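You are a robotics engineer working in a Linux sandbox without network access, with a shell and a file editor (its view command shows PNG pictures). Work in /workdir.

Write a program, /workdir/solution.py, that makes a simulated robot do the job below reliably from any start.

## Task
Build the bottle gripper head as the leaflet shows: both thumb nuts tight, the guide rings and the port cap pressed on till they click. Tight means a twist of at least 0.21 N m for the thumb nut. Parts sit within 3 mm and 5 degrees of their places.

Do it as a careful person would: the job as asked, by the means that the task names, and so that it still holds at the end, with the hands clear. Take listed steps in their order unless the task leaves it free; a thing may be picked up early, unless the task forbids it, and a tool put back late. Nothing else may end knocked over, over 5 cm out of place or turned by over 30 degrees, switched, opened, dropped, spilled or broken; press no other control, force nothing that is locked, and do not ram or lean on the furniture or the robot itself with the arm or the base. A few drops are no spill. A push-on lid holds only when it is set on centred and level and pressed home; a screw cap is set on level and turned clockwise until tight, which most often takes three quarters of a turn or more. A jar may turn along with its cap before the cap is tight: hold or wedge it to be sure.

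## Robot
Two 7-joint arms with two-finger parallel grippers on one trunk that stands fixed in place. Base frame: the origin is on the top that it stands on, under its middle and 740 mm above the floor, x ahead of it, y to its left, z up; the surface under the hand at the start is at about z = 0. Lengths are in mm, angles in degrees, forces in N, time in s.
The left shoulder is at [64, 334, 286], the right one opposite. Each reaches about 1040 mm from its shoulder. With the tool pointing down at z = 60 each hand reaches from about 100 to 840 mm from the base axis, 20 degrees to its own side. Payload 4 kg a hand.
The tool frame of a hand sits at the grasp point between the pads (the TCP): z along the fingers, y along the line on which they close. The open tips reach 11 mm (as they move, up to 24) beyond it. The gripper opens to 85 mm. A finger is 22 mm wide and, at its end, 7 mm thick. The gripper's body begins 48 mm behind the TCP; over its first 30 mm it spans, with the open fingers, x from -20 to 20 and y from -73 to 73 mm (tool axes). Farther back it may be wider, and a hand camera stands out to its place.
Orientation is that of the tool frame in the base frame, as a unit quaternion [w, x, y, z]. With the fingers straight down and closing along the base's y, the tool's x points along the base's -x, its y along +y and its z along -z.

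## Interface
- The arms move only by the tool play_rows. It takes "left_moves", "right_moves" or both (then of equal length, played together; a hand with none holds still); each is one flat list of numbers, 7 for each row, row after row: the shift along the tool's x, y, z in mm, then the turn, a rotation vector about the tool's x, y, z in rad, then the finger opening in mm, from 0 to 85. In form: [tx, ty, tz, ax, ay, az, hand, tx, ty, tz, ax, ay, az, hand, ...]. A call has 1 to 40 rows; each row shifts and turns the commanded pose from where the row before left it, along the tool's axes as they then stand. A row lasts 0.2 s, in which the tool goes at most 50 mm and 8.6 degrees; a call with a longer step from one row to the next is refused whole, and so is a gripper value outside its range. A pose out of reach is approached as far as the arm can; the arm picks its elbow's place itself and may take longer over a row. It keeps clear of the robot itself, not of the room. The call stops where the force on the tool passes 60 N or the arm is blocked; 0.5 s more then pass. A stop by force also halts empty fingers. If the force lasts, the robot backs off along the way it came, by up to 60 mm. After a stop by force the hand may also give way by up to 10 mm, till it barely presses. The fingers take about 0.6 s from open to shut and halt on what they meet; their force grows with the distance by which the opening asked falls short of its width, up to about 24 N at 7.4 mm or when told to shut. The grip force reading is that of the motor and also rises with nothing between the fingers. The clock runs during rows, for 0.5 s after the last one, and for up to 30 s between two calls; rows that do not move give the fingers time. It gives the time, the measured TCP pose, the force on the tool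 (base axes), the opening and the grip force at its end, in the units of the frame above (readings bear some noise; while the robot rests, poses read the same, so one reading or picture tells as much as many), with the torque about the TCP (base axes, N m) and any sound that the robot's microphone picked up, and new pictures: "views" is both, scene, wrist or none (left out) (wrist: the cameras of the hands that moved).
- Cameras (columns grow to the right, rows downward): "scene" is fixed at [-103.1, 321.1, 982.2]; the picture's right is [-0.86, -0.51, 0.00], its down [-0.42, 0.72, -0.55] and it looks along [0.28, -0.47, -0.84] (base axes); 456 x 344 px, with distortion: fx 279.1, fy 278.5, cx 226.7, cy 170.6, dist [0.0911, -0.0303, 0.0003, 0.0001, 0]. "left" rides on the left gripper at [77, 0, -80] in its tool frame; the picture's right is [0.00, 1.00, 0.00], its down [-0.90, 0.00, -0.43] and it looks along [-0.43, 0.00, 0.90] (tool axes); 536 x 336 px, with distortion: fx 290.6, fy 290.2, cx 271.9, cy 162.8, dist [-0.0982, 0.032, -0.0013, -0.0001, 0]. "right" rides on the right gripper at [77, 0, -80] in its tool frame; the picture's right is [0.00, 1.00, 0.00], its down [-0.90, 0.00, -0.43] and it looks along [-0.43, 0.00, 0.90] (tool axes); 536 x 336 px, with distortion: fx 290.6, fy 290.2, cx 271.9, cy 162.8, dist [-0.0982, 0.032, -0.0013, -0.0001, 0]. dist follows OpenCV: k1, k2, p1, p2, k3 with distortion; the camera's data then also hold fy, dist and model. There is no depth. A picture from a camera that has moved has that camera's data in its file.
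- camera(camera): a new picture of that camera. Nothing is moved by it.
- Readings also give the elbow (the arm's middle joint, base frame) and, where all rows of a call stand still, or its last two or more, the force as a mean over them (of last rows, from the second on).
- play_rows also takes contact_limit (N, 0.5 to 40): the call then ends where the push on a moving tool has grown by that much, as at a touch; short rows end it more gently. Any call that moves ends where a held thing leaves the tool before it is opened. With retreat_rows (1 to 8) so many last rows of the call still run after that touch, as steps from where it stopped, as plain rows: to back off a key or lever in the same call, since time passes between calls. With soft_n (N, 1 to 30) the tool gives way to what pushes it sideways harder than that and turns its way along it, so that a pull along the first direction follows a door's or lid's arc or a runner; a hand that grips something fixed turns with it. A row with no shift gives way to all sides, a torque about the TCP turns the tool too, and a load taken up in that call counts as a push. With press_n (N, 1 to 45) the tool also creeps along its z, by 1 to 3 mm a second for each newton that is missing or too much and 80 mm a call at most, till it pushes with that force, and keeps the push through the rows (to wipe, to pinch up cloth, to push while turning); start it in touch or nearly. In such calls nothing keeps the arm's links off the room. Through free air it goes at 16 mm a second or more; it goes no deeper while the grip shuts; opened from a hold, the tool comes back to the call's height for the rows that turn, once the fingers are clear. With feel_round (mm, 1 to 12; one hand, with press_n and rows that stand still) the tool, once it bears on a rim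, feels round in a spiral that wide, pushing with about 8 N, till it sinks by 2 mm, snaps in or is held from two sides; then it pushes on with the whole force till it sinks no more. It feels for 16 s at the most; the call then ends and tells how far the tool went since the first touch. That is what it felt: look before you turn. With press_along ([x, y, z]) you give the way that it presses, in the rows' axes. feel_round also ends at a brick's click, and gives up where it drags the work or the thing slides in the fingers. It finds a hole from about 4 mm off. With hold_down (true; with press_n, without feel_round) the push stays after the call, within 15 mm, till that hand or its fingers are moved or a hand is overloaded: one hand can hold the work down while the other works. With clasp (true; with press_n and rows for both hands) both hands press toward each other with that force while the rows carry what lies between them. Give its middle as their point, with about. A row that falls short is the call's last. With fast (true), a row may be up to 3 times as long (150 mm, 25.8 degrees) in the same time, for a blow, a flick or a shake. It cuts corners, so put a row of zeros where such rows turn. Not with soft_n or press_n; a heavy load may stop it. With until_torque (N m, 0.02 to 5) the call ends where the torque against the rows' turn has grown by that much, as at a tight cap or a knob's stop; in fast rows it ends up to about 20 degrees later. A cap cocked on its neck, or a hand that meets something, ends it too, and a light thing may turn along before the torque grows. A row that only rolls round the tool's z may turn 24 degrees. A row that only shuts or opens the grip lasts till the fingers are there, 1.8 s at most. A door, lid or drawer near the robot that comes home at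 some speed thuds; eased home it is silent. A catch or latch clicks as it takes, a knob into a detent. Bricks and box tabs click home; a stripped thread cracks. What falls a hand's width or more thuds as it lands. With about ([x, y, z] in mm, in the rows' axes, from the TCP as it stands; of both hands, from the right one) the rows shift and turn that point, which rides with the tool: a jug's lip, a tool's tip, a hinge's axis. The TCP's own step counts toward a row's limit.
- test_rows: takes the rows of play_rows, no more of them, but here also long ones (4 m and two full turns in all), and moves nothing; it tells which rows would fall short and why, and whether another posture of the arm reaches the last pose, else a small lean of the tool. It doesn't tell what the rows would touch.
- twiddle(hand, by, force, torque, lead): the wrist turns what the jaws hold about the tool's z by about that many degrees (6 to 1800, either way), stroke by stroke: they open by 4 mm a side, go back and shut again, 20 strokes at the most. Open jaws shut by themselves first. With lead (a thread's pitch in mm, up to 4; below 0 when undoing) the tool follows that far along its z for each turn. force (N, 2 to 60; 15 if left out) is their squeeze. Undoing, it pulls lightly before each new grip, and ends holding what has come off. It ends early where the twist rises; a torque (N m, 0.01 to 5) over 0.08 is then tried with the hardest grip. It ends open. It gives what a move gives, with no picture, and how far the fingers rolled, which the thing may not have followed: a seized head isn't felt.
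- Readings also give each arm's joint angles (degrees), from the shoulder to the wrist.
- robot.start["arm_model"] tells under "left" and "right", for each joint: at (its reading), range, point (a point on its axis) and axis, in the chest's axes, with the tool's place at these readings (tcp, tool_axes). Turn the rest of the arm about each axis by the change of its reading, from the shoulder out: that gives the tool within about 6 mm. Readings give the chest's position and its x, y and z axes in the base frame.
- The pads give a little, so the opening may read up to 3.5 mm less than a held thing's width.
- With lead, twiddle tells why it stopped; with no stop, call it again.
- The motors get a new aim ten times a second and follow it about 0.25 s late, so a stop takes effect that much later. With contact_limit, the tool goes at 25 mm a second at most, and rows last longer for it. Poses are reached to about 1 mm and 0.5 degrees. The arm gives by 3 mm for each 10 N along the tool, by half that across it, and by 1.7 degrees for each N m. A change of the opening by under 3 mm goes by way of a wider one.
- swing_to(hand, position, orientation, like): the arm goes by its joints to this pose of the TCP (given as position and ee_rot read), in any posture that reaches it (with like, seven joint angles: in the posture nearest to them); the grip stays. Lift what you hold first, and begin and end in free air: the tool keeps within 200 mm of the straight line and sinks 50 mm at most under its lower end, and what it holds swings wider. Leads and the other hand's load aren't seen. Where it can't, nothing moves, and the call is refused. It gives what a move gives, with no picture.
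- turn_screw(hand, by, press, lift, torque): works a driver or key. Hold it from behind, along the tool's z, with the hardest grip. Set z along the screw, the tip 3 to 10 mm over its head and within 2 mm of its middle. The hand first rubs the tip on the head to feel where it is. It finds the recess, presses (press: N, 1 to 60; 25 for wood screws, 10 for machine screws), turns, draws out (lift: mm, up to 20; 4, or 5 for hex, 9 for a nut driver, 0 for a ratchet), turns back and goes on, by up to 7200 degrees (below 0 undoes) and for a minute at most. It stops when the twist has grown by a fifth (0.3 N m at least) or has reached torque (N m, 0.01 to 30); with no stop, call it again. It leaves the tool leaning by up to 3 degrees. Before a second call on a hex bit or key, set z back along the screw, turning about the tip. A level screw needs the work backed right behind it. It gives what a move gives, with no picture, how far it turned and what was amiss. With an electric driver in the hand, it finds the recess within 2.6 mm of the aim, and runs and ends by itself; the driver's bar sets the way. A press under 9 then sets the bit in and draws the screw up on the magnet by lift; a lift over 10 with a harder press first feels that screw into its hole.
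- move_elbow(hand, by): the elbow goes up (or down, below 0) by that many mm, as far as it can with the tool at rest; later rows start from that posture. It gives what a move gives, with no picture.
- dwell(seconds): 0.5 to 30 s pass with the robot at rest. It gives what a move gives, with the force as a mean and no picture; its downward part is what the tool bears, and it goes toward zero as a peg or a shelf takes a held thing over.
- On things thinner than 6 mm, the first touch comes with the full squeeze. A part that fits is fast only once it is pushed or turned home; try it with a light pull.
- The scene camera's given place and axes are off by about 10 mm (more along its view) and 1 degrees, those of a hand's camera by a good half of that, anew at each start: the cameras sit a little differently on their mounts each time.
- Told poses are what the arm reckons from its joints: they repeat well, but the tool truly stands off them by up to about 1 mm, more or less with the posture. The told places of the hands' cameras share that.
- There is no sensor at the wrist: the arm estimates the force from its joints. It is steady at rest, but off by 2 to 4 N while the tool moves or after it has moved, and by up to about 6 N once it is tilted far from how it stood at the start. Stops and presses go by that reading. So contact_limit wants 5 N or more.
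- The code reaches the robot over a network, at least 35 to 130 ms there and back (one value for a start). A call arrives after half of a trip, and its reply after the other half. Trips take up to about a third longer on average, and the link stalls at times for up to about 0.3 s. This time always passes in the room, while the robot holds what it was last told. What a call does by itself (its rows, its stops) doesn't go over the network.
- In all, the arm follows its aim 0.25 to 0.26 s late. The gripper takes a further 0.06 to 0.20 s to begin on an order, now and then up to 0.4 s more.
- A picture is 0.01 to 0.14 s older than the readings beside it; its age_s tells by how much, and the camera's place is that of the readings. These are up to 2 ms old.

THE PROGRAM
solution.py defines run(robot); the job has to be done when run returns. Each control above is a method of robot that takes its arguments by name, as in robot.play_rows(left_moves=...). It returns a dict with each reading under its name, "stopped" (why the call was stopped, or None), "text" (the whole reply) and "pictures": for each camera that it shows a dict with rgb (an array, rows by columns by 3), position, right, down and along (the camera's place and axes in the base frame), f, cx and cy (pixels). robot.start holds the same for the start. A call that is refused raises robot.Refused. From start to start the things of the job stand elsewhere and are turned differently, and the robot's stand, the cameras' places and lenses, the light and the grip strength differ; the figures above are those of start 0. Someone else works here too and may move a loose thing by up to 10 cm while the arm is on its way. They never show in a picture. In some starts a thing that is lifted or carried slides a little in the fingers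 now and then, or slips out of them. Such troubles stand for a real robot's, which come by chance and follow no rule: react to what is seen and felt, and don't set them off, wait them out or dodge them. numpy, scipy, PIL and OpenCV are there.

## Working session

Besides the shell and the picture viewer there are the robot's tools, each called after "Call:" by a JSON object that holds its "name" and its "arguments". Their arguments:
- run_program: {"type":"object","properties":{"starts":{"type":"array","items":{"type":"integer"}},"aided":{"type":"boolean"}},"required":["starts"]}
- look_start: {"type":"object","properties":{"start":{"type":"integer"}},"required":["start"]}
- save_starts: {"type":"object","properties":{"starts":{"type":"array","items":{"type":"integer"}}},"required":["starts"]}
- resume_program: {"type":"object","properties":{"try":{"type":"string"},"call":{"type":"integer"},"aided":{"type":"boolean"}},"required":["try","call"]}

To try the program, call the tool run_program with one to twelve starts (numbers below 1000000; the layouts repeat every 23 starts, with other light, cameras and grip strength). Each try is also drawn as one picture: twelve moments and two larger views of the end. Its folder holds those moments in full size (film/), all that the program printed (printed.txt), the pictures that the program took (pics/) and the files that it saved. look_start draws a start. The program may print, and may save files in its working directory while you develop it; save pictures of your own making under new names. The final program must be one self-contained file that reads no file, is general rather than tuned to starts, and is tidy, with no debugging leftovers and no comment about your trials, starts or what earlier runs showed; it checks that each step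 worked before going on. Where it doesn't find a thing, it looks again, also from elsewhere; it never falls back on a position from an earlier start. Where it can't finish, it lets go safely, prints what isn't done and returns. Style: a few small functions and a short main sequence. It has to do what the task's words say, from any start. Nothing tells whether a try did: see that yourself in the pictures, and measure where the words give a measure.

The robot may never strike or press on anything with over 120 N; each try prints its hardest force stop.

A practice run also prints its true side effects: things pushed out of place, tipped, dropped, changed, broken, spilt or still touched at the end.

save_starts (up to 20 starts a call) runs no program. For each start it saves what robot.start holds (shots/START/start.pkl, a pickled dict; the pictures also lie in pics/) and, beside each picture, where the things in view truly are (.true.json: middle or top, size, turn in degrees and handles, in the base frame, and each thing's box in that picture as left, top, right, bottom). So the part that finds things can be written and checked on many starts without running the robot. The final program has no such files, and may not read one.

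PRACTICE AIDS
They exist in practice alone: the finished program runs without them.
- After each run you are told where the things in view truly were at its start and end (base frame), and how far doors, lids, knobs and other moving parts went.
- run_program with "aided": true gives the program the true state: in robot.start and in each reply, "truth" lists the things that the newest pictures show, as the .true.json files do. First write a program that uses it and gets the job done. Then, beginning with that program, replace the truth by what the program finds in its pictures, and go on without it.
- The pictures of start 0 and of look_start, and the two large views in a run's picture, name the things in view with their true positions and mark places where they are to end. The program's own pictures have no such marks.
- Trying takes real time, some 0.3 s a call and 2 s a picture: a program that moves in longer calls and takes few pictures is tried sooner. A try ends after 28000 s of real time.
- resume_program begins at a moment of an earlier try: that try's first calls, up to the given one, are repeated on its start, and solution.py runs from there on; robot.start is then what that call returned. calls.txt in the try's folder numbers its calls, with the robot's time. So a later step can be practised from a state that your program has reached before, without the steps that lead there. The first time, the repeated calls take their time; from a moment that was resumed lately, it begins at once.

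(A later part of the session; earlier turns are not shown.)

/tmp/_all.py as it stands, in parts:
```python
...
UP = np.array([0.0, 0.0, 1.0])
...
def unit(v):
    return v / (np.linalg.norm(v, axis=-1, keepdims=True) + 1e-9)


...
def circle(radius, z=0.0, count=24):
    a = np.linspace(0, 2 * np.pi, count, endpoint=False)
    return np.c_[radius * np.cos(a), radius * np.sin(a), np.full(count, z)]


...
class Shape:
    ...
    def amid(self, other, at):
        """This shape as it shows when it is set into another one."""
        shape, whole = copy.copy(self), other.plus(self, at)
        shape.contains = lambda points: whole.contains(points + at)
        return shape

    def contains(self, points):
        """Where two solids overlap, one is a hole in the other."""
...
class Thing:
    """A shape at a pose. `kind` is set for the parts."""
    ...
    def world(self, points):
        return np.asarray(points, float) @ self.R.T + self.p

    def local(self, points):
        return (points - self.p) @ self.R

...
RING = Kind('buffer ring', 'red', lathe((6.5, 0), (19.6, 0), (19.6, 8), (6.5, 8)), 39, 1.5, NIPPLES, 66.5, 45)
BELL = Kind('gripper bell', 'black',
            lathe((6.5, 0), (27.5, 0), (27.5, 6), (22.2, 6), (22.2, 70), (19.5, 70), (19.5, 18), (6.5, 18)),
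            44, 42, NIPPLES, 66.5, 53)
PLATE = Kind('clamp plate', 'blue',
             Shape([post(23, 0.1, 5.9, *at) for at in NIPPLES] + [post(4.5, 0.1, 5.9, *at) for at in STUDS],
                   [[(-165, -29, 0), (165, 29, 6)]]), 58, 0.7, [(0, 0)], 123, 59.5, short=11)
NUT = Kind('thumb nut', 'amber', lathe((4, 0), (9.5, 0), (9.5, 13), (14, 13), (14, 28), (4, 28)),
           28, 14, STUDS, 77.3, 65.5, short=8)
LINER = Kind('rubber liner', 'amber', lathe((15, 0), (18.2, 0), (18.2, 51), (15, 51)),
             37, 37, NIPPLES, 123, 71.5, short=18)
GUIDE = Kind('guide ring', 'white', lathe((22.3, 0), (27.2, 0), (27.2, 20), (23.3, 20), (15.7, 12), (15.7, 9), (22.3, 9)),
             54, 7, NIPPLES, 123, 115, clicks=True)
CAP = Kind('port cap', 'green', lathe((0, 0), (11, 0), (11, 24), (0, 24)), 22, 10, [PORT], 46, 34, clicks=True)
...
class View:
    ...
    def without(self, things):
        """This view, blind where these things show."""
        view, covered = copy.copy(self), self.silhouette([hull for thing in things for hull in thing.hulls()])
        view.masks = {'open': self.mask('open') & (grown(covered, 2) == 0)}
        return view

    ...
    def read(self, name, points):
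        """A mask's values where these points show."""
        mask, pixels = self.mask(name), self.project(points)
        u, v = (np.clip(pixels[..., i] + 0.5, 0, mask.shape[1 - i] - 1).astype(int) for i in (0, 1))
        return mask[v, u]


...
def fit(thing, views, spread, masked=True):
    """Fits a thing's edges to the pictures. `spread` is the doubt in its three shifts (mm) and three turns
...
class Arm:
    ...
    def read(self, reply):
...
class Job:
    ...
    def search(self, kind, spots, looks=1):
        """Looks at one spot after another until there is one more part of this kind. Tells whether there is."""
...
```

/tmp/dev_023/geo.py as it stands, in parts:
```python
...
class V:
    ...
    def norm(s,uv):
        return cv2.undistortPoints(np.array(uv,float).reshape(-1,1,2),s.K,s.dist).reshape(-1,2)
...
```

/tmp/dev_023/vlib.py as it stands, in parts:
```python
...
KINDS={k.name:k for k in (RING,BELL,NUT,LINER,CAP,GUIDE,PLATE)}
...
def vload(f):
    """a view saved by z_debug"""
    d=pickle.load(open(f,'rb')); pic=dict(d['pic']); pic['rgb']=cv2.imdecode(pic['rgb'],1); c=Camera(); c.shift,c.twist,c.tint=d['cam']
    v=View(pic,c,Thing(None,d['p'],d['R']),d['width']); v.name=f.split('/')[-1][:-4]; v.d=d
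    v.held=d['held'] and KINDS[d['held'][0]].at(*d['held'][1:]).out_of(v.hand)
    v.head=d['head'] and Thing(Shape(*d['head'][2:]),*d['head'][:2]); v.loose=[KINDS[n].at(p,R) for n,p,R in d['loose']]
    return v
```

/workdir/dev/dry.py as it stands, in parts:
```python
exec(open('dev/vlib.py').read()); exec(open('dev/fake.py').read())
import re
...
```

Call:
{"name": "run_program", "arguments": {"starts": [6,8,9,11,15,2,12,16], "aided": true}}

```text
start 6: the program ran to its end; ended at 101 s after 44 calls; force stops 1, the hardest at 60 N; side effects: none; picture: runs/030_start6/film.png
truly, at the start (base frame, mm): rubber liner middle [160.0, -427.0, 26.0], turned 118.0 degrees; buffer ring middle [374.0, 185.0, 4.0], turned 0.0 degrees; gripper bell middle [331.0, 100.0, 35.0], turned 112.0 degrees; rubber liner middle [274.0, -798.0, 26.0], turned 80.0 degrees; buffer ring middle [178.0, 21.0, 4.0], turned -85.0 degrees; gripper bell middle [221.0, 93.0, 35.0], turned -88.0 degrees; rubber liner middle [430.0, -623.0, 26.0], turned 41.0 degrees; clamp plate middle [418.0, -160.0, 16.0], turned -94.0 degrees; guide ring middle [193.0, -535.0, 10.0], turned -174.0 degrees; guide ring middle [40.0, -652.0, 10.0], turned 57.0 degrees; guide ring middle [234.0, -682.0, 10.0], turned 177.0 degrees; thumb nut middle [230.0, -600.0, 14.0], turned 133.0 degrees; thumb nut middle [400.0, -493.0, 14.0], turned -19.0 degrees; port cap middle [320.0, -335.0, 12.0], turned 124.0 degrees; safety goggles middle [580.0, -850.0, 37.0], turned -75.0 degrees; dust mask middle [580.0, 220.0, 32.0], turned -96.0 degrees
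truly, at the end (base frame, mm): gripper bell middle [270.0, -9.0, 35.0], turned 73.0 degrees; rubber liner middle [160.0, -427.0, 26.0], turned 118.0 degrees; buffer ring middle [374.0, 185.0, 4.0], turned 0.0 degrees; gripper bell middle [331.0, 100.0, 35.0], turned 112.0 degrees; rubber liner middle [274.0, -798.0, 26.0], turned 80.0 degrees; buffer ring middle [178.0, 21.0, 4.0], turned -85.0 degrees; gripper bell middle [221.0, 93.0, 35.0], turned -88.0 degrees; rubber liner middle [430.0, -623.0, 26.0], turned 41.0 degrees; clamp plate middle [451.0, -212.0, 3.0], turned -88.0 degrees; guide ring middle [193.0, -535.0, 10.0], turned -174.0 degrees; guide ring middle [40.0, -652.0, 10.0], turned 57.0 degrees; guide ring middle [234.0, -682.0, 10.0], turned 177.0 degrees; thumb nut middle [230.0, -600.0, 14.0], turned 133.0 degrees; thumb nut middle [400.0, -493.0, 14.0], turned -19.0 degrees; port cap middle [320.0, -335.0, 12.0], turned 124.0 degrees; leaflet middle [593.0, -376.0, 133.0], turned -88.0 degrees
se Trouble(f'the fingers did not get a {kind.name}', seen)
<run_path>.Trouble: the fingers did not get a clamp plate

During handling of the above exception, another exception occurred:

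Traceback (most recent call last):
  File "solution.py", line 1300, in run
    try: _run(_Spy(robot))
         ~~~~^^^^^^^^^^^^^
  File "solution.py", line 1327, in _run
    res.append('%s@%.0f'%('SLIP' if 'slipped' in str(t) else t,_S['t']-t0))
                                                                       ^^
UnboundLocalError: cannot access local variable 't0' where it is not associated with a value

sim 100 s, real 235 s, cpu 39 s, calls 44

start 8: the program ran to its end; ended at 288 s after 165 calls; force stops 0; side effects: none; picture: runs/030_start8/film.png
truly, at the start (base frame, mm): gripper bell middle [272.0, -273.0, 35.0], turned -72.0 degrees; rubber liner middle [594.0, 135.0, 26.0], turned -46.0 degrees; buffer ring middle [115.0, -62.0, 4.0], turned 66.0 degrees; rubber liner middle [872.0, 53.0, 26.0], turned -174.0 degrees; buffer ring middle [82.0, 42.0, 4.0], turned 13.0 degrees; gripper bell middle [-119.0, 11.0, 35.0], turned 94.0 degrees; rubber liner middle [662.0, 13.0, 26.0], turned -61.0 degrees; clamp plate middle [255.0, 85.0, 17.0], turned -9.0 degrees; guide ring middle [441.0, -284.0, 10.0], turned -144.0 degrees; guide ring middle [731.0, 110.0, 10.0], turned -82.0 degrees; guide ring middle [824.0, -24.0, 10.0], turned 115.0 degrees; thumb nut middle [678.0, -134.0, 14.0], turned 166.0 degrees; thumb nut middle [381.0, -188.0, 14.0], turned 99.0 degrees; port cap middle [718.0, -42.0, 12.0], turned 165.0 degrees; leaflet middle [344.0, 290.0, 133.0], turned 0.0 degrees
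truly, at the end (base frame, mm): buffer ring middle [211.0, 90.0, 4.0], turned 45.0 degrees; gripper bell middle [272.0, -273.0, 35.0], turned -72.0 degrees; rubber liner middle [594.0, 135.0, 26.0], turned -46.0 degrees; buffer ring middle [115.0, -62.0, 4.0], turned 66.0 degrees; rubber liner middle [872.0, 53.0, 26.0], turned -174.0 degrees; buffer ring middle [82.0, 42.0, 4.0], turned 13.0 degrees; gripper bell middle [-119.0, 11.0, 35.0], turned 94.0 degrees; rubber liner middle [662.0, 13.0, 26.0], turned -61.0 degrees; clamp plate middle [459.0, -296.0, 21.0], turned -42.0 degrees; guide ring middle [425.0, -292.0, 10.0], turned -147.0 degrees; guide ring middle [731.0, 110.0, 10.0], turned -82.0 degrees; guide ring middle [824.0, -24.0, 10.0], turned 115.0 degrees; thumb nut middle [678.0, -134.0, 14.0], turned 166.0 degrees; thumb nut middle [381.0, -187.0, 14.0], turned 99.0 degrees; port cap middle [718.0, -42.0, 12.0], turned 165.0 degrees

[9 w58.1 z15] 4s:-0.5/1 8s:-0.5/1 12s:-0.8/1 16s:-0.2/1 20s:-0.6/1 24s:-0.8/1 
[2 w58.1 z0] 4s:-0.1/0 8s:-0.5/0 12s:-0.4/1 16s:-0.2/0 20s:-0.2/1 24s:-0.0/1 
[2 w58.1 z0] 4s:-0.8/1 8s:-1.1/1 12s:-0.6/0 16s:-0.6/1 20s:-1.0/1 24s:-0.4/1 
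[2 w58.1 z0] SLIP@2
sim 288 s, real 457 s, cpu 54 s, calls 165

start 9: the program ran to its end; ended at 300 s after 182 calls; force stops 0; side effects: none; picture: runs/030_start9/film.png
truly, at the start (base frame, mm): buffer ring middle [155.0, 134.0, 4.0], turned 0.0 degrees; gripper bell middle [355.0, 654.0, 35.0], turned -23.0 degrees; rubber liner middle [379.0, -50.0, 26.0], turned 30.0 degrees; gripper bell middle [113.0, 686.0, 35.0], turned -3.0 degrees; rubber liner middle [304.0, -157.0, 26.0], turned -5.0 degrees; buffer ring middle [272.0, 475.0, 4.0], turned -115.0 degrees; gripper bell middle [167.0, 455.0, 35.0], turned 67.0 degrees; rubber liner middle [425.0, -256.0, 26.0], turned 43.0 degrees; clamp plate middle [374.0, 347.0, 17.0], turned -90.0 degrees; guide ring middle [200.0, 245.0, 10.0], turned 114.0 degrees; guide ring middle [44.0, -144.0, 10.0], turned 36.0 degrees; thumb nut middle [441.0, 58.0, 14.0], turned 151.0 degrees; thumb nut middle [269.0, -59.0, 14.0], turned -152.0 degrees; port cap middle [312.0, 192.0, 12.0], turned 160.0 degrees; leaflet middle [585.0, 189.0, 133.0], turned -92.0 degrees; dust mask middle [580.0, 720.0, 32.0], turned -96.0 degrees
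truly, at the end (base frame, mm): buffer ring middle [155.0, 134.0, 4.0], turned 0.0 degrees; gripper bell middle [355.0, 654.0, 35.0], turned -23.0 degrees; rubber liner middle [379.0, -50.0, 26.0], turned 30.0 degrees; gripper bell middle [113.0, 686.0, 35.0], turned -3.0 degrees; rubber liner middle [304.0, -157.0, 26.0], turned -5.0 degrees; buffer ring middle [272.0, 475.0, 4.0], turned -115.0 degrees; gripper bell middle [167.0, 455.0, 35.0], turned 67.0 degrees; rubber liner middle [425.0, -256.0, 26.0], turned 43.0 degrees; clamp plate middle [221.0, -232.0, 3.0], turned 135.0 degrees; guide ring middle [200.0, 245.0, 10.0], turned 114.0 degrees; guide ring middle [167.0, -313.0, 10.0], turned 95.0 degrees; guide ring middle [44.0, -144.0, 10.0], turned 36.0 degrees; thumb nut middle [441.0, 58.0, 14.0], turned 151.0 degrees; thumb nut middle [269.0, -59.0, 14.0], turned -152.0 degrees; port cap middle [312.0, 192.0, 12.0], turned 160.0 degrees; safety goggles middle [580.0, -350.0, 37.0], turned -75.0 degrees

[9 w57.6 z13] 6s:-2.8/0 11s:-2.8/0 14s:-3.2/1 20s:-3.1/0 24s:-2.9/0 28s:-2.8/1 
[2 w58.0 z0] 4s:0.0/1 8s:0.2/1 12s:0.2/1 17s:0.1/1 21s:0.7/1 26s:0.3/1 
[2 w58.0 z0] 3s:0.3/1 8s:0.5/1 12s:0.5/1 16s:0.7/1 20s:1.2/1 25s:0.4/0 
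[2 w58.0 z0] 3s:0.3/0 8s:-2.5/0 12s:-2.6/0 16s:-2.9/0 20s:-2.8/0 SLIP@22
sim 300 s, real 458 s, cpu 52 s, calls 182

start 11: the program ran to its end; ended at 226 s after 110 calls; force stops 0; side effects: none; picture: runs/030_start11/film.png
truly, at the start (base frame, mm): buffer ring middle [121.0, 186.0, 4.0], turned -5.0 degrees; rubber liner middle [132.0, 14.0, 26.0], turned -140.0 degrees; gripper bell middle [298.0, 414.0, 35.0], turned 19.0 degrees; rubber liner middle [322.0, -524.0, 26.0], turned 75.0 degrees; buffer ring middle [287.0, 327.0, 4.0], turned 148.0 degrees; gripper bell middle [156.0, 293.0, 35.0], turned -151.0 degrees; rubber liner middle [389.0, -421.0, 26.0], turned -34.0 degrees; clamp plate middle [308.0, 20.0, 12.0], turned -97.0 degrees; guide ring middle [320.0, -236.0, 10.0], turned -155.0 degrees; guide ring middle [67.0, -125.0, 10.0], turned 83.0 degrees; guide ring middle [145.0, -528.0, 10.0], turned 91.0 degrees; thumb nut middle [225.0, -336.0, 14.0], turned 141.0 degrees; thumb nut middle [404.0, -282.0, 14.0], turned 89.0 degrees; port cap middle [173.0, -302.0, 12.0], turned 149.0 degrees; leaflet middle [524.0, -15.0, 133.0], turned -88.0 degrees; safety goggles middle [530.0, -600.0, 37.0], turned -75.0 degrees
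truly, at the end (base frame, mm): buffer ring middle [121.0, 186.0, 4.0], turned -5.0 degrees; gripper bell middle [120.0, 482.0, 35.0], turned 180.0 degrees; rubber liner middle [132.0, 14.0, 26.0], turned -140.0 degrees; buffer ring middle [19.0, 82.0, 4.0], turned -99.0 degrees; gripper bell middle [298.0, 414.0, 35.0], turned 19.0 degrees; rubber liner middle [322.0, -524.0, 26.0], turned 75.0 degrees; buffer ring middle [287.0, 327.0, 4.0], turned 148.0 degrees; gripper bell middle [156.0, 293.0, 35.0], turned -151.0 degrees; rubber liner middle [374.0, -455.0, 18.0], turned 59.0 degrees; clamp plate middle [360.0, 241.0, 3.0], turned 180.0 degrees; guide ring middle [320.0, -236.0, 10.0], turned -155.0 degrees; guide ring middle [67.0, -125.0, 10.0], turned 83.0 degrees; guide ring middle [145.0, -528.0, 10.0], turned 91.0 degrees; thumb nut middle [225.0, -336.0, 14.0], turned 141.0 degrees; thumb nut middle [404.0, -282.0, 14.0], turned 89.0 degrees; port cap middle [173.0, -302.0, 12.0], turned 149.0 degrees

[2 w56.4 z10] SLIP@4 
[2 w58.0 z0] 7s:-0.8/0 12s:-0.5/1 17s:-0.5/1 21s:-0.5/0 25s:0.2/1 30s:0.1/0 the fingers did not get a clamp plate@59 the fingers did not get a clamp plate@89
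sim 226 s, real 374 s, cpu 59 s, calls 110

start 15: the program ran to its end; ended at 292 s after 156 calls; force stops 0; side effects: none; picture: runs/030_start15/film.png
truly, at the start (base frame, mm): buffer ring middle [413.0, 226.0, 4.0], turned 171.0 degrees; gripper bell middle [109.0, -91.0, 35.0], turned -55.0 degrees; rubber liner middle [452.0, -589.0, 26.0], turned 19.0 degrees; buffer ring middle [309.0, 36.0, 4.0], turned 12.0 degrees; gripper bell middle [262.0, 116.0, 35.0], turned -165.0 degrees; rubber liner middle [213.0, -455.0, 26.0], turned 37.0 degrees; buffer ring middle [56.0, 229.0, 4.0], turned -135.0 degrees; gripper bell middle [113.0, 91.0, 35.0], turned -2.0 degrees; rubber liner middle [420.0, -414.0, 26.0], turned -97.0 degrees; clamp plate middle [371.0, -117.0, 16.0], turned -97.0 degrees; guide ring middle [226.0, -534.0, 10.0], turned -174.0 degrees; guide ring middle [292.0, -445.0, 10.0], turned 167.0 degrees; thumb nut middle [399.0, -355.0, 14.0], turned -31.0 degrees; thumb nut middle [171.0, -280.0, 14.0], turned 168.0 degrees; port cap middle [189.0, -386.0, 12.0], turned 41.0 degrees; leaflet middle [579.0, -200.0, 133.0], turned -90.0 degrees
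truly, at the end (base frame, mm): buffer ring middle [413.0, 226.0, 4.0], turned 171.0 degrees; gripper bell middle [109.0, -91.0, 35.0], turned -55.0 degrees; rubber liner middle [452.0, -589.0, 26.0], turned 19.0 degrees; buffer ring middle [309.0, 36.0, 4.0], turned 12.0 degrees; gripper bell middle [262.0, 116.0, 35.0], turned -165.0 degrees; rubber liner middle [213.0, -455.0, 26.0], turned 37.0 degrees; buffer ring middle [56.0, 229.0, 4.0], turned -135.0 degrees; gripper bell middle [113.0, 91.0, 35.0], turned -2.0 degrees; rubber liner middle [420.0, -414.0, 26.0], turned -97.0 degrees; clamp plate middle [439.0, 321.0, 3.0], turned 135.0 degrees; guide ring middle [226.0, -534.0, 10.0], turned -174.0 degrees; guide ring middle [93.0, -443.0, 10.0], turned -78.0 degrees; guide ring middle [292.0, -445.0, 10.0], turned 167.0 degrees; thumb nut middle [399.0, -355.0, 14.0], turned -31.0 degrees; thumb nut middle [171.0, -280.0, 14.0], turned 168.0 degrees; port cap middle [189.0, -386.0, 12.0], turned 41.0 degrees

[2 w58.0 z11] 4s:-0.1/1 9s:-0.1/1 13s:0.5/1 18s:0.4/1 22s:0.3/0 26s:-0.1/1 
[2 w58.0 z0] 3s:-1.4/0 8s:-1.4/0 12s:-0.9/0 16s:-1.9/0 21s:-0.7/0 SLIP@24 
[2 w58.0 z1] SLIP@2 
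[2 w58.0 z1] 3s:-0.3/0 8s:-1.3/0 12s:-0.5/1 16s:-0.5/1 21s:-0.5/0 25s:-0.8/0
sim 292 s, real 457 s, cpu 58 s, calls 156

start 2: the program ran to its end; ended at 273 s after 162 calls; force stops 0; side effects: none; picture: runs/030_start2/film.png
truly, at the start (base frame, mm): buffer ring middle [216.0, 30.0, 4.0], turned 50.0 degrees; gripper bell middle [42.0, -97.0, 35.0], turned -102.0 degrees; rubber liner middle [180.0, -772.0, 26.0], turned -39.0 degrees; buffer ring middle [122.0, 144.0, 4.0], turned -20.0 degrees; gripper bell middle [130.0, 53.0, 35.0], turned -70.0 degrees; rubber liner middle [197.0, -382.0, 26.0], turned -91.0 degrees; buffer ring middle [150.0, -104.0, 4.0], turned -27.0 degrees; gripper bell middle [389.0, 44.0, 35.0], turned 84.0 degrees; rubber liner middle [351.0, -672.0, 26.0], turned -35.0 degrees; clamp plate middle [350.0, -179.0, 11.0], turned -100.0 degrees; guide ring middle [136.0, -224.0, 10.0], turned 142.0 degrees; guide ring middle [15.0, -659.0, 10.0], turned -3.0 degrees; guide ring middle [119.0, -692.0, 10.0], turned 170.0 degrees; thumb nut middle [381.0, -381.0, 14.0], turned -10.0 degrees; port cap middle [428.0, -512.0, 12.0], turned -141.0 degrees; leaflet middle [538.0, -212.0, 133.0], turned -88.0 degrees
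truly, at the end (base frame, mm): buffer ring middle [216.0, 30.0, 4.0], turned 50.0 degrees; gripper bell middle [42.0, -97.0, 35.0], turned -102.0 degrees; rubber liner middle [180.0, -772.0, 26.0], turned -39.0 degrees; buffer ring middle [122.0, 144.0, 4.0], turned -20.0 degrees; gripper bell middle [130.0, 53.0, 35.0], turned -70.0 degrees; rubber liner middle [197.0, -382.0, 26.0], turned -91.0 degrees; buffer ring middle [150.0, -104.0, 4.0], turned -27.0 degrees; gripper bell middle [389.0, 44.0, 35.0], turned 84.0 degrees; rubber liner middle [351.0, -672.0, 26.0], turned -35.0 degrees; clamp plate middle [482.0, 360.0, 3.0], turned -180.0 degrees; guide ring middle [136.0, -224.0, 10.0], turned 142.0 degrees; guide ring middle [15.0, -659.0, 10.0], turned -3.0 degrees; guide ring middle [119.0, -692.0, 10.0], turned 170.0 degrees; thumb nut middle [381.0, -381.0, 14.0], turned -10.0 degrees; thumb nut middle [118.0, -495.0, 14.0], turned -122.0 degrees; port cap middle [428.0, -512.0, 12.0], turned -141.0 degrees

[2 w58.4 z8] 5s:-2.9/1 9s:1.4/2 14s:-2.3/1 18s:-1.8/1 22s:-2.0/3 26s:-2.1/3 
[2 w58.0 z0] 2s:-0.6/1 6s:-0.0/1 10s:-0.4/1 15s:-0.6/1 18s:-0.3/1 23s:-0.3/0 the fingers did not get a clamp plate@48 
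[2 w58.0 z1] 3s:-1.3/1 7s:-1.0/1 11s:-1.4/1 15s:-0.7/1 19s:-0.9/1 23s:-0.3/1
sim 273 s, real 449 s, cpu 54 s, calls 162

start 12: the program ran to its end; ended at 306 s after 186 calls; force stops 0; side effects: none; picture: runs/030_start12/film.png
truly, at the start (base frame, mm): buffer ring middle [296.0, 214.0, 4.0], turned 27.0 degrees; rubber liner middle [9.0, -450.0, 26.0], turned -84.0 degrees; buffer ring middle [146.0, 35.0, 4.0], turned -13.0 degrees; gripper bell middle [184.0, 301.0, 35.0], turned 88.0 degrees; rubber liner middle [52.0, -234.0, 26.0], turned 156.0 degrees; buffer ring middle [432.0, 271.0, 4.0], turned -123.0 degrees; gripper bell middle [167.0, 410.0, 35.0], turned 65.0 degrees; rubber liner middle [450.0, -431.0, 26.0], turned -8.0 degrees; clamp plate middle [429.0, 1.0, 12.0], turned -94.0 degrees; guide ring middle [177.0, -431.0, 10.0], turned 124.0 degrees; guide ring middle [377.0, -351.0, 10.0], turned 21.0 degrees; guide ring middle [309.0, -469.0, 10.0], turned -9.0 degrees; thumb nut middle [435.0, -261.0, 14.0], turned -81.0 degrees; thumb nut middle [511.0, -432.0, 14.0], turned -150.0 degrees; port cap middle [172.0, -291.0, 12.0], turned -159.0 degrees; leaflet middle [592.0, -31.0, 133.0], turned -92.0 degrees
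truly, at the end (base frame, mm): rubber liner middle [9.0, -450.0, 26.0], turned -84.0 degrees; gripper bell middle [184.0, 301.0, 35.0], turned 88.0 degrees; rubber liner middle [52.0, -234.0, 26.0], turned 156.0 degrees; buffer ring middle [432.0, 271.0, 4.0], turned -123.0 degrees; gripper bell middle [167.0, 410.0, 35.0], turned 65.0 degrees; rubber liner middle [450.0, -431.0, 26.0], turned -8.0 degrees; clamp plate middle [440.0, 400.0, 3.0], turned 135.0 degrees; guide ring middle [177.0, -431.0, 10.0], turned 124.0 degrees; guide ring middle [377.0, -351.0, 10.0], turned 21.0 degrees; guide ring middle [309.0, -469.0, 10.0], turned -9.0 degrees; thumb nut middle [435.0, -261.0, 14.0], turned -81.0 degrees; thumb nut middle [511.0, -432.0, 14.0], turned -150.0 degrees; port cap middle [172.0, -291.0, 12.0], turned -159.0 degrees; dust mask middle [580.0, 420.0, 32.0], turned -96.0 degrees

[2 w57.3 z10] 4s:0.5/0 8s:-0.1/0 13s:0.4/0 17s:0.1/0 22s:0.2/0 26s:0.4/0 
[2 w58.1 z0] 4s:-0.5/0 8s:-1.1/0 12s:-0.7/0 17s:-0.8/0 21s:-0.5/0 26s:-0.7/0 
[2 w58.1 z0] 4s:-0.9/0 8s:-0.9/0 12s:-0.7/0 16s:-0.8/0 21s:-0.8/0 25s:-0.8/0 
[2 w58.1 z0] 4s:-0.8/0 8s:-0.8/0 12s:-0.6/1 16s:-0.6/0 20s:-0.8/0 24s:-1.1/0
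sim 306 s, real 465 s, cpu 50 s, calls 186

start 16: the program ran to its end; ended at 315 s after 185 calls; force stops 0; side effects: none; picture: runs/030_start16/film.png
truly, at the start (base frame, mm): buffer ring middle [505.0, -29.0, 4.0], turned -125.0 degrees; gripper bell middle [411.0, 85.0, 35.0], turned -178.0 degrees; rubber liner middle [333.0, -646.0, 26.0], turned 127.0 degrees; buffer ring middle [165.0, -37.0, 4.0], turned -165.0 degrees; gripper bell middle [277.0, 34.0, 35.0], turned -94.0 degrees; rubber liner middle [217.0, -759.0, 26.0], turned -24.0 degrees; gripper bell middle [188.0, 210.0, 35.0], turned -130.0 degrees; rubber liner middle [490.0, -668.0, 26.0], turned -172.0 degrees; clamp plate middle [385.0, -166.0, 17.0], turned -88.0 degrees; guide ring middle [64.0, -434.0, 10.0], turned 83.0 degrees; guide ring middle [321.0, -514.0, 10.0], turned -150.0 degrees; guide ring middle [100.0, -701.0, 10.0], turned 79.0 degrees; thumb nut middle [167.0, -687.0, 14.0], turned -75.0 degrees; port cap middle [405.0, -597.0, 12.0], turned 108.0 degrees; leaflet middle [560.0, -321.0, 133.0], turned -97.0 degrees; dust mask middle [580.0, 220.0, 32.0], turned -96.0 degrees
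truly, at the end (base frame, mm): buffer ring middle [505.0, -29.0, 4.0], turned -125.0 degrees; gripper bell middle [411.0, 85.0, 35.0], turned -178.0 degrees; rubber liner middle [333.0, -646.0, 26.0], turned 127.0 degrees; buffer ring middle [165.0, -37.0, 4.0], turned -165.0 degrees; gripper bell middle [277.0, 34.0, 35.0], turned -94.0 degrees; rubber liner middle [217.0, -759.0, 26.0], turned -24.0 degrees; gripper bell middle [188.0, 210.0, 35.0], turned -130.0 degrees; rubber liner middle [490.0, -668.0, 26.0], turned -172.0 degrees; clamp plate middle [560.0, 80.0, 3.0], turned 135.0 degrees; guide ring middle [64.0, -434.0, 10.0], turned 83.0 degrees; guide ring middle [321.0, -514.0, 10.0], turned -150.0 degrees; guide ring middle [100.0, -701.0, 10.0], turned 79.0 degrees; thumb nut middle [127.0, -247.0, 14.0], turned -31.0 degrees; thumb nut middle [167.0, -687.0, 14.0], turned -75.0 degrees; port cap middle [405.0, -597.0, 12.0], turned 108.0 degrees; dust mask middle [580.0, 220.0, 32.0], turned -96.0 degrees

[9 w57.6 z13] 4s:0.9/1 8s:0.8/1 12s:1.4/1 16s:0.8/1 20s:1.3/1 24s:0.8/1 
[2 w57.9 z0] 4s:0.1/0 8s:-0.1/0 14s:-0.2/0 19s:-0.1/0 24s:-0.2/0 29s:-0.4/0 
[2 w57.9 z0] 4s:-0.8/0 8s:-0.9/0 12s:-0.7/0 16s:-0.5/0 21s:-0.6/0 25s:-0.7/0 
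[2 w57.9 z0] 4s:-0.1/1 9s:-0.3/1 13s:-0.2/0 17s:-0.2/0 22s:-0.4/0 26s:-0.4/0
sim 315 s, real 468 s, cpu 48 s, calls 185
```

```bash
cd /workdir && cat > dev/f.sh <<'EOF'
#!/bin/bash
sed 's/stops so far: [0-9]*, the hardest at [0-9]* N//; s/{.contact_limit.: \([0-9]*\)}/cl\1/; s/play_ //; s/  */ /g; s/ Tz [-0-9.]*//; s/the commanded pose is now the measured one//; s/ \[0\. 0\. 0\.\]//g' | grep -v "picture v\|TROUBLE in mount" | cut -c1-${1:-180}
EOF
chmod +x dev/f.sh; grep -B12 -m1 "TROUBLE in pick" runs/030_start6/log.txt | dev/f.sh 300; echo; grep -B12 -m1 "TROUBLE in pick" runs/030_start2/log.txt | dev/f.sh; echo;  grep -B11 "TROUBLE in pick" runs/030_start11/log.txt | dev/f.sh; grep -B8 -A8 -m1 "heard" runs/030_start11/log.txt | dev/f.sh
```

```text
 57.6 plan -> (<clamp plate [ 418.3 -160.2 12.7] [86.3 1.3 17.9]>, right, <clamp plate [ 0. 0. 11.6] [180. 0. 180.]>, <clamp plate [320. 280. 0.]>) cpu 7.6
 57.6 PICK (<clamp plate [ 418.3 -160.2 12.7] [86.3 1.3 17.9]>, right, <clamp plate [ 0. 0. 11.6] [180. 0. 180.]>)
 89.1 #37 r 3 [620.6 -70.5 469. ] [-155.3 -45.1 -0.1] w 67.9 F [0.4 0.9 2.7] j3 -39 f0 
 92.2 #38 r 13 [ 417.5 -159.2 94.4] [-94. 1.4 -0.2] w 67.9 F [0.2 0. 1. ] j3 -43 f0 
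 92.2 fit in confirm <clamp plate [ 418.3 -160.2 12.7] [86.3 1.3 17.9]> moved [-1.1 0.5 -0.1] [ 0.5 -0. -0.1] share 0.93
 94.5 #40 r 1 cl10 [ 418. -161. 59.6] [-93.6 1.3 -0.1] w 67.9 F [-1.8 -0.2 1.5] j3 -39 f0 
 96.5 #41 r 1 cl8 [ 417.7 -161. 22.8] [-93.6 1.2 -0. ] w 68.5 F [0.2 0.3 1.6] j3 -34 f0 
 97.7 #42 r 3 [ 423.5 -159.4 30.1] [-93.7 0.9 1.1] w 17.7 F [-1.2 0.4 1.4] j3 -34 f0 STOP | stopped in row 1 (right hand): the force on the tool passed its limit at 60 N (the readings are from after the stop); 
 99.2 #43 r 3 [ 423.5 -159.3 30. ] [-93.7 0.9 1.1] w 68.5 F [-1. 0.6 1.3] j3 -34 f0 
 100.5 #44 r 3 [ 417.2 -161.2 95.5] [-93.6 1.2 0.1] w 68.5 F [-2.6 0.8 0.9] j3 -42 f0 
 100.5 TROUBLE in pick the fingers did not get a clamp plate

 190.9 #110 r 3 [320.5 160.4 19.3] [-179.8 0. 0.1] w 68.8 F [ 0.1 -0.6 1.3] j3 -21 f0 
 192.1 #111 r 3 [320.2 160.4 90.2] [-179.8 -0. 0. ] w 68.8 F [ 0.6 -1.7 -2.2] j3 -23 f0 
 192.1 plan -> (<clamp plate [320. 160. 0.]>, right, <clamp plate [ 0. 0. 21.] [180. 0. 180.]>, <clamp plate [320. 280. 0.]>) cpu 2.6
 192.1 PICK (<clamp plate [320. 160. 0.]>, right, <clamp plate [ 0. 0. 21.] [180. 0. 180.]>)
 195.9 #112 r 3 [320.3 160.4 89.6] [-179.8 0. 0.1] w 68.8 F [ 0.9 -2. 0. ] j3 -23 f0 
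 197.8 #113 r 7 [320.4 160.4 90.6] [179.7 -0.1 -0. ] w 68.8 F [ 0.1 -0.8 0.6] j3 -23 f0 
 197.8 fit in confirm <clamp plate [320. 160. 0.]> moved [-0.2 0.7 0. ] [ 0.1 0.1 -0.1] share 0.93
 199.9 #115 r 1 cl10 [319.6 160.3 56.3] [-179.8 -0.1 0. ] w 68.8 F [-0.3 1.1 3.8] j3 -23 f0 
 202.1 #116 r 1 cl8 [319.2 162. 22.1] [179.9 0.3 -0.2] w 69.2 F [-0.2 -1.7 4.9] j3 -22 f1 
 203.2 #117 r 3 [319.2 162.1 22. ] [179.9 0.3 -0.3] w 69.2 F [-0.8 -1.7 4.7] j3 -22 f1 
 204.3 #118 r 3 [319.9 159.3 89.2] [179.8 -0.1 0.1] w 68.8 F [-0.5 -0.8 -1. ] j3 -23 f0 
 204.3 TROUBLE in pick the fingers did not get a clamp plate

 172.6 #86 r 3 [359.7 240. 102.8] [180. 0.1 0.5] w 68.8 F [ 0.1 -1.6 0.2] j3 -33 f0 
 172.6 plan -> (<clamp plate [360. 240. 0.]>, right, <clamp plate [ 0. 0. 21.] [180. 0. 180.]>, <clamp plate [ 480. -400. 0.]>) cpu 4.9
 172.6 PICK (<clamp plate [360. 240. 0.]>, right, <clamp plate [ 0. 0. 21.] [180. 0. 180.]>)
 178.8 #87 r 3 [359.5 239.9 102.6] [180. 0.1 0.5] w 68.8 F [-1. -1. 0.] j3 -33 f0 
 180.6 #88 r 6 [360.2 240.5 91.2] [-180. -0.1 0.1] w 68.8 F [ 0.7 1.9 -1.2] j3 -32 f0 
 180.6 fit in confirm <clamp plate [360. 240. 0.]> moved [-0.3 0.6 -0. ] [-0.2 0. -0.2] share 0.96
 182.7 #90 r 1 cl10 [358.8 240.7 55.3] [-180. -0.1 0.1] w 68.8 F [-1.6 0.1 0.7] j3 -32 f0 
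 184.9 #91 r 1 cl8 [360.1 241. 30.5] [-180. -0.1 0.2] w 68.8 F [ 0.1 0.7 -0.2] j3 -31 f0 STOP 
 186.1 #92 r 3 [360.2 240.9 30.5] [-180. -0.1 0.1] w 68.8 F [ 0.3 0.3 -0.9] j3 -31 f0 
 188.0 #93 r 3 [360.5 239.3 89.8] [179.7 0.1 -0.2] w 68.8 F [-0.3 -0.3 -0.9] j3 -32 f0 
 188.0 TROUBLE in pick the fingers did not get a clamp plate
--
 196.7 search -> True cpu 1.8
 196.7 plan -> (<clamp plate [359.9 240.6 0.2] [-0.2 0. -0.4]>, right, <clamp plate [ 0. 0. 20.7] [180. 0. 180.]>, <clamp plate [360. 0. 0.] [90. 0. 0.]>) cpu 5.3
 196.7 PICK (<clamp plate [359.9 240.6 0.2] [-0.2 0. -0.4]>, right, <clamp plate [ 0. 0. 20.7] [180. 0. 180.]>)
 205.2 #99 r 3 [264.9 206.3 211.3] [20. 20. 0.1] w 68.4 F [0.4 0.9 0.8] j3 -67 f0 
 211.6 #100 r 29 [360.3 240.4 91.9] [179.9 0.3 0.2] w 68.4 F [ 0.4 0.6 -0.9] j3 -30 f0 
 211.6 fit in confirm <clamp plate [359.9 240.6 0.2] [-0.2 0. -0.4]> moved [-0.2 0.1 -0.2] [ 0.3 -0.1 0.1] share 0.95
 213.8 #102 r 1 cl10 [359.6 240.7 54.6] [179.9 -0.3 0.1] w 68.4 F [ 0.6 2.4 -0.7] j3 -29 f0 
 216.0 #103 r 1 cl8 [359.8 241.4 30.6] [-180. -0.3 0.2] w 68.4 F [0.8 0.9 0.4] j3 -28 f0 STOP 
 217.2 #104 r 3 [359.9 241.3 30.7] [179.9 -0.3 0.1] w 68.4 F [ 0.4 1. -0.4] j3 -28 f0 
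 218.3 #105 r 3 [359.6 240.2 90.6] [179.4 -0.1 -0.5] w 68.4 F [ 0.6 0.6 -0.5] j3 -29 f0 
 218.3 TROUBLE in pick the fingers did not get a clamp plate
```

```bash
cd /workdir
cat > /tmp/a.py <<'EOF'
exec(open('dev/vlib.py').read())
import re,collections
def share(v,head,kind,seat):
    r={RING:14,BELL:21,NUT:9.5,LINER:16.5,GUIDE:24,CAP:6}[kind]
    pts=seat+circle(r,kind.height+NUT.short*(kind is NUT))
    eye=head.local(v.eye); steps=np.r_[2:150:3.0][:,None,None]
    free=~head.shape.contains(pts+steps*unit(eye-pts)).any(0)&v.read('open',head.world(pts))
    return (v.read(kind.colour,head.world(pts))[free].mean() if free.sum()>=8 else np.nan)
res=collections.defaultdict(list)
for d in sorted(glob.glob('runs/029_start*')):
    cur=None
    for l in open(d+'/log.txt'):
        m=re.search(r'MOUNT \((\w+ \w+), \[(.*?)\]',l)
        if m: cur=KINDS[m[1]],np.array(m[2].split(),float)
        m=re.search(r'picture (v\d+) #\d+ (inspect|insert)',l)
        if m and cur[0] is not PLATE:
            v=vload(f'{d}/{m[1]}.pkl'); kind,seat=cur
            if m[2]=='inspect':
                res[kind.name,'pos'].append(share(v,v.head,kind,seat))
                i=[np.allclose(s,seat) for s in kind.seats].index(True)
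                for s in kind.seats[i+1:]: res[kind.name,'neg'].append(share(v,v.head,kind,s))
            else: res[kind.name,'neg'].append(share(v.without([v.held]),v.head,kind,seat))
for k in sorted(res):
    a=np.array(res[k]); print(k,len(a),'nan',np.isnan(a).sum(),np.sort(a[~np.isnan(a)])[::1 if k[1]=='pos' else -1][:10])
EOF
python3 /tmp/a.py; grep -h "fit in inspect" runs/029_*/log.txt | awk '{print $5, $NF}' | sort | awk '{a[$1]=a[$1]" "$2} END{for(k in a)print k,a[k]}' | cut -c1-150
```

```text
('buffer ring', 'neg') 72 nan 10 [0. 0. 0. 0. 0. 0. 0. 0. 0. 0.]
('buffer ring', 'pos') 36 nan 0 [0.79 0.83 0.83 0.83 0.83 0.87 0.88 0.88 0.88 0.88]
('gripper bell', 'neg') 71 nan 46 [0.69 0.21 0.18 0.11 0.04 0.04 0.   0.   0.   0.  ]
('gripper bell', 'pos') 35 nan 0 [0.46 0.58 0.58 0.58 0.62 0.62 0.67 0.71 0.75 0.75]
('guide ring', 'neg') 53 nan 4 [0.11 0.09 0.08 0.07 0.07 0.06 0.04 0.   0.   0.  ]
('guide ring', 'pos') 23 nan 0 [0.21 0.21 0.33 0.38 0.42 0.58 0.62 0.71 0.79 0.83]
('port cap', 'neg') 7 nan 2 [0. 0. 0. 0. 0.]
('port cap', 'pos') 7 nan 4 [0.75 1.   1.  ]
('rubber liner', 'neg') 49 nan 2 [0.14 0.14 0.14 0.14 0.13 0.13 0.13 0.12 0.12 0.11]
('rubber liner', 'pos') 24 nan 0 [0.96 0.96 0.96 1.   1.   1.   1.   1.   1.   1.  ]
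('thumb nut', 'neg') 58 nan 20 [0. 0. 0. 0. 0. 0. 0. 0. 0. 0.]
('thumb nut', 'pos') 36 nan 0 [0.5  0.58 0.58 0.62 0.67 0.67 0.67 0.67 0.71 0.71]
<rubber  0.41 0.41 0.42 0.43 0.43 0.44 0.44 0.45 0.48 0.49 0.49 0.50 0.50 0.50 0.51 0.51 0.52 0.54 0.57 0.60 0.61 0.63 0.71 0.80
<clamp  0.24 0.34 0.66 0.75 0.76 0.78 0.78 0.79 0.83 0.84
<thumb  0.46 0.50 0.58 0.62 0.63 0.63 0.63 0.69 0.72 0.73 0.74 0.78 0.78 0.79 0.79 0.79 0.79 0.79 0.81 0.81 0.82 0.82 0.82 0.82 0.83 0.83 0.83 0.84 0.
<port  0.00 0.00 0.33 0.64 0.69 0.71 0.76
<buffer  0.54 0.72 0.83 0.85 0.87 0.88 0.90 0.91 0.91 0.91 0.92 0.93 0.93 0.93 0.94 0.94 0.95 0.95 0.95 0.95 0.95 0.95 0.95 0.96 0.96 0.96 0.97 0.97 0
<guide  0.66 0.67 0.67 0.68 0.69 0.69 0.72 0.72 0.77 0.78 0.78 0.78 0.80 0.80 0.82 0.83 0.83 0.83 0.85 0.86 0.87 0.87 0.87
<gripper  0.49 0.51 0.54 0.56 0.57 0.59 0.60 0.60 0.60 0.61 0.61 0.62 0.62 0.62 0.62 0.62 0.63 0.63 0.64 0.65 0.65 0.65 0.65 0.66 0.66 0.67 0.67 0.68 
```

```bash
cd /workdir && cat > /tmp/a.py <<'EOF'
exec(open('dev/vlib.py').read())
import re,collections
def share(v,head,kind,seat):
    seat=seat+NUT.short*UP*(kind is NUT)
    pts=seat+np.vstack([circle(f*kind.width/2,kind.height) for f in (.6,.75,.9)])
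    eye=head.local(v.eye); steps=np.r_[2:150:3.0][:,None,None]
    free=~head.shape.contains(pts+steps*unit(eye-pts)).any(0)&v.read('open',head.world(pts))
    if free.mean()<.5: return np.nan,np.nan
    part = Thing(kind.shape.amid(head.shape, seat), head.world(seat), head.R, kind)
    return v.read(kind.colour,head.world(pts))[free].mean(), fit(part, [v], [0.7, 0.7, 3, 0, 0, 0])[1]
res=collections.defaultdict(list)
for d in sorted(glob.glob('runs/029_start*')):
    cur=None
    for l in open(d+'/log.txt'):
        m=re.search(r'MOUNT \((\w+ \w+), \[(.*?)\]',l)
        if m: cur=KINDS[m[1]],np.array(m[2].split(),float)
        m=re.search(r'picture (v\d+) #\d+ (inspect|insert|search)',l)
        if m and cur[0] is not PLATE:
            v=vload(f'{d}/{m[1]}.pkl'); kind,seat=cur
            if m[2]=='inspect':
                res[kind.name,'pos'].append(share(v,v.head,kind,seat))
                i=[np.allclose(s,seat) for s in kind.seats].index(True)
                for s in kind.seats[i+1:]: res[kind.name,'neg'].append(share(v,v.head,kind,s))
            elif np.linalg.norm(v.eye-v.head.world(seat))<380: res[kind.name,'neg'].append(share(v.without([v.held]) if v.held else v,v.head,kind,seat))
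for k in sorted(res):
    a=np.array(res[k]); b=a[~np.isnan(a[:,0])]; b=b[np.argsort(b[:,0]*(1 if k[1]=='pos' else -1))]
    print(k,len(a),'nan',len(a)-len(b),' '.join('%.2f/%.2f'%tuple(x) for x in b[:8]), 'edge', (b[:,1].min() if k[1]=='pos' else b[:,1].max()) if len(b) else '')
EOF
python3 /tmp/a.py
```

```text
('buffer ring', 'neg') 73 nan 19 0.00/0.13 0.00/0.20 0.00/0.16 0.00/0.12 0.00/0.17 0.00/0.20 0.00/0.17 0.00/0.25 edge 0.3572682738304138
('buffer ring', 'pos') 36 nan 0 0.91/0.93 0.93/0.98 0.93/0.95 0.93/0.54 0.94/0.99 0.94/0.93 0.94/0.89 0.94/0.86 edge 0.5396825671195984
('gripper bell', 'neg') 85 nan 57 0.47/0.29 0.19/0.10 0.18/0.23 0.12/0.19 0.06/0.21 0.01/0.18 0.00/0.21 0.00/0.11 edge 0.29407399892807007
('gripper bell', 'pos') 35 nan 0 0.93/0.66 0.96/0.62 0.99/0.66 1.00/0.61 1.00/0.68 1.00/0.54 1.00/0.53 1.00/0.63 edge 0.5143252611160278
('guide ring', 'neg') 64 nan 21 0.07/0.41 0.04/0.30 0.03/0.37 0.02/0.33 0.02/0.39 0.02/0.41 0.01/0.33 0.01/0.31 edge 0.4307480454444885
('guide ring', 'pos') 23 nan 0 0.18/0.67 0.21/0.78 0.22/0.78 0.33/0.70 0.35/0.73 0.38/0.81 0.42/0.68 0.44/0.83 edge 0.6528894901275635
('port cap', 'neg') 7 nan 4 0.00/0.27 0.00/0.24 0.00/0.08 edge 0.2662850618362427
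('port cap', 'pos') 7 nan 4 0.74/0.69 1.00/0.71 1.00/0.72 edge 0.692307710647583
('rubber liner', 'neg') 51 nan 5 0.10/0.46 0.10/0.35 0.10/0.40 0.09/0.39 0.09/0.46 0.09/0.29 0.07/0.34 0.06/0.30 edge 0.5648108124732971
('rubber liner', 'pos') 24 nan 0 0.81/0.44 0.82/0.46 0.82/0.52 0.83/0.50 0.83/0.43 0.86/0.45 0.86/0.54 0.86/0.43 edge 0.40911802649497986
('thumb nut', 'neg') 58 nan 20 0.00/0.08 0.00/0.08 0.00/0.05 0.00/0.04 0.00/0.04 0.00/0.08 0.00/0.09 0.00/0.07 edge 0.24202440679073334
('thumb nut', 'pos') 36 nan 0 0.50/0.26 0.51/0.51 0.53/0.36 0.56/0.38 0.58/0.34 0.60/0.66 0.64/0.66 0.67/0.60 edge 0.2593662142753601
```

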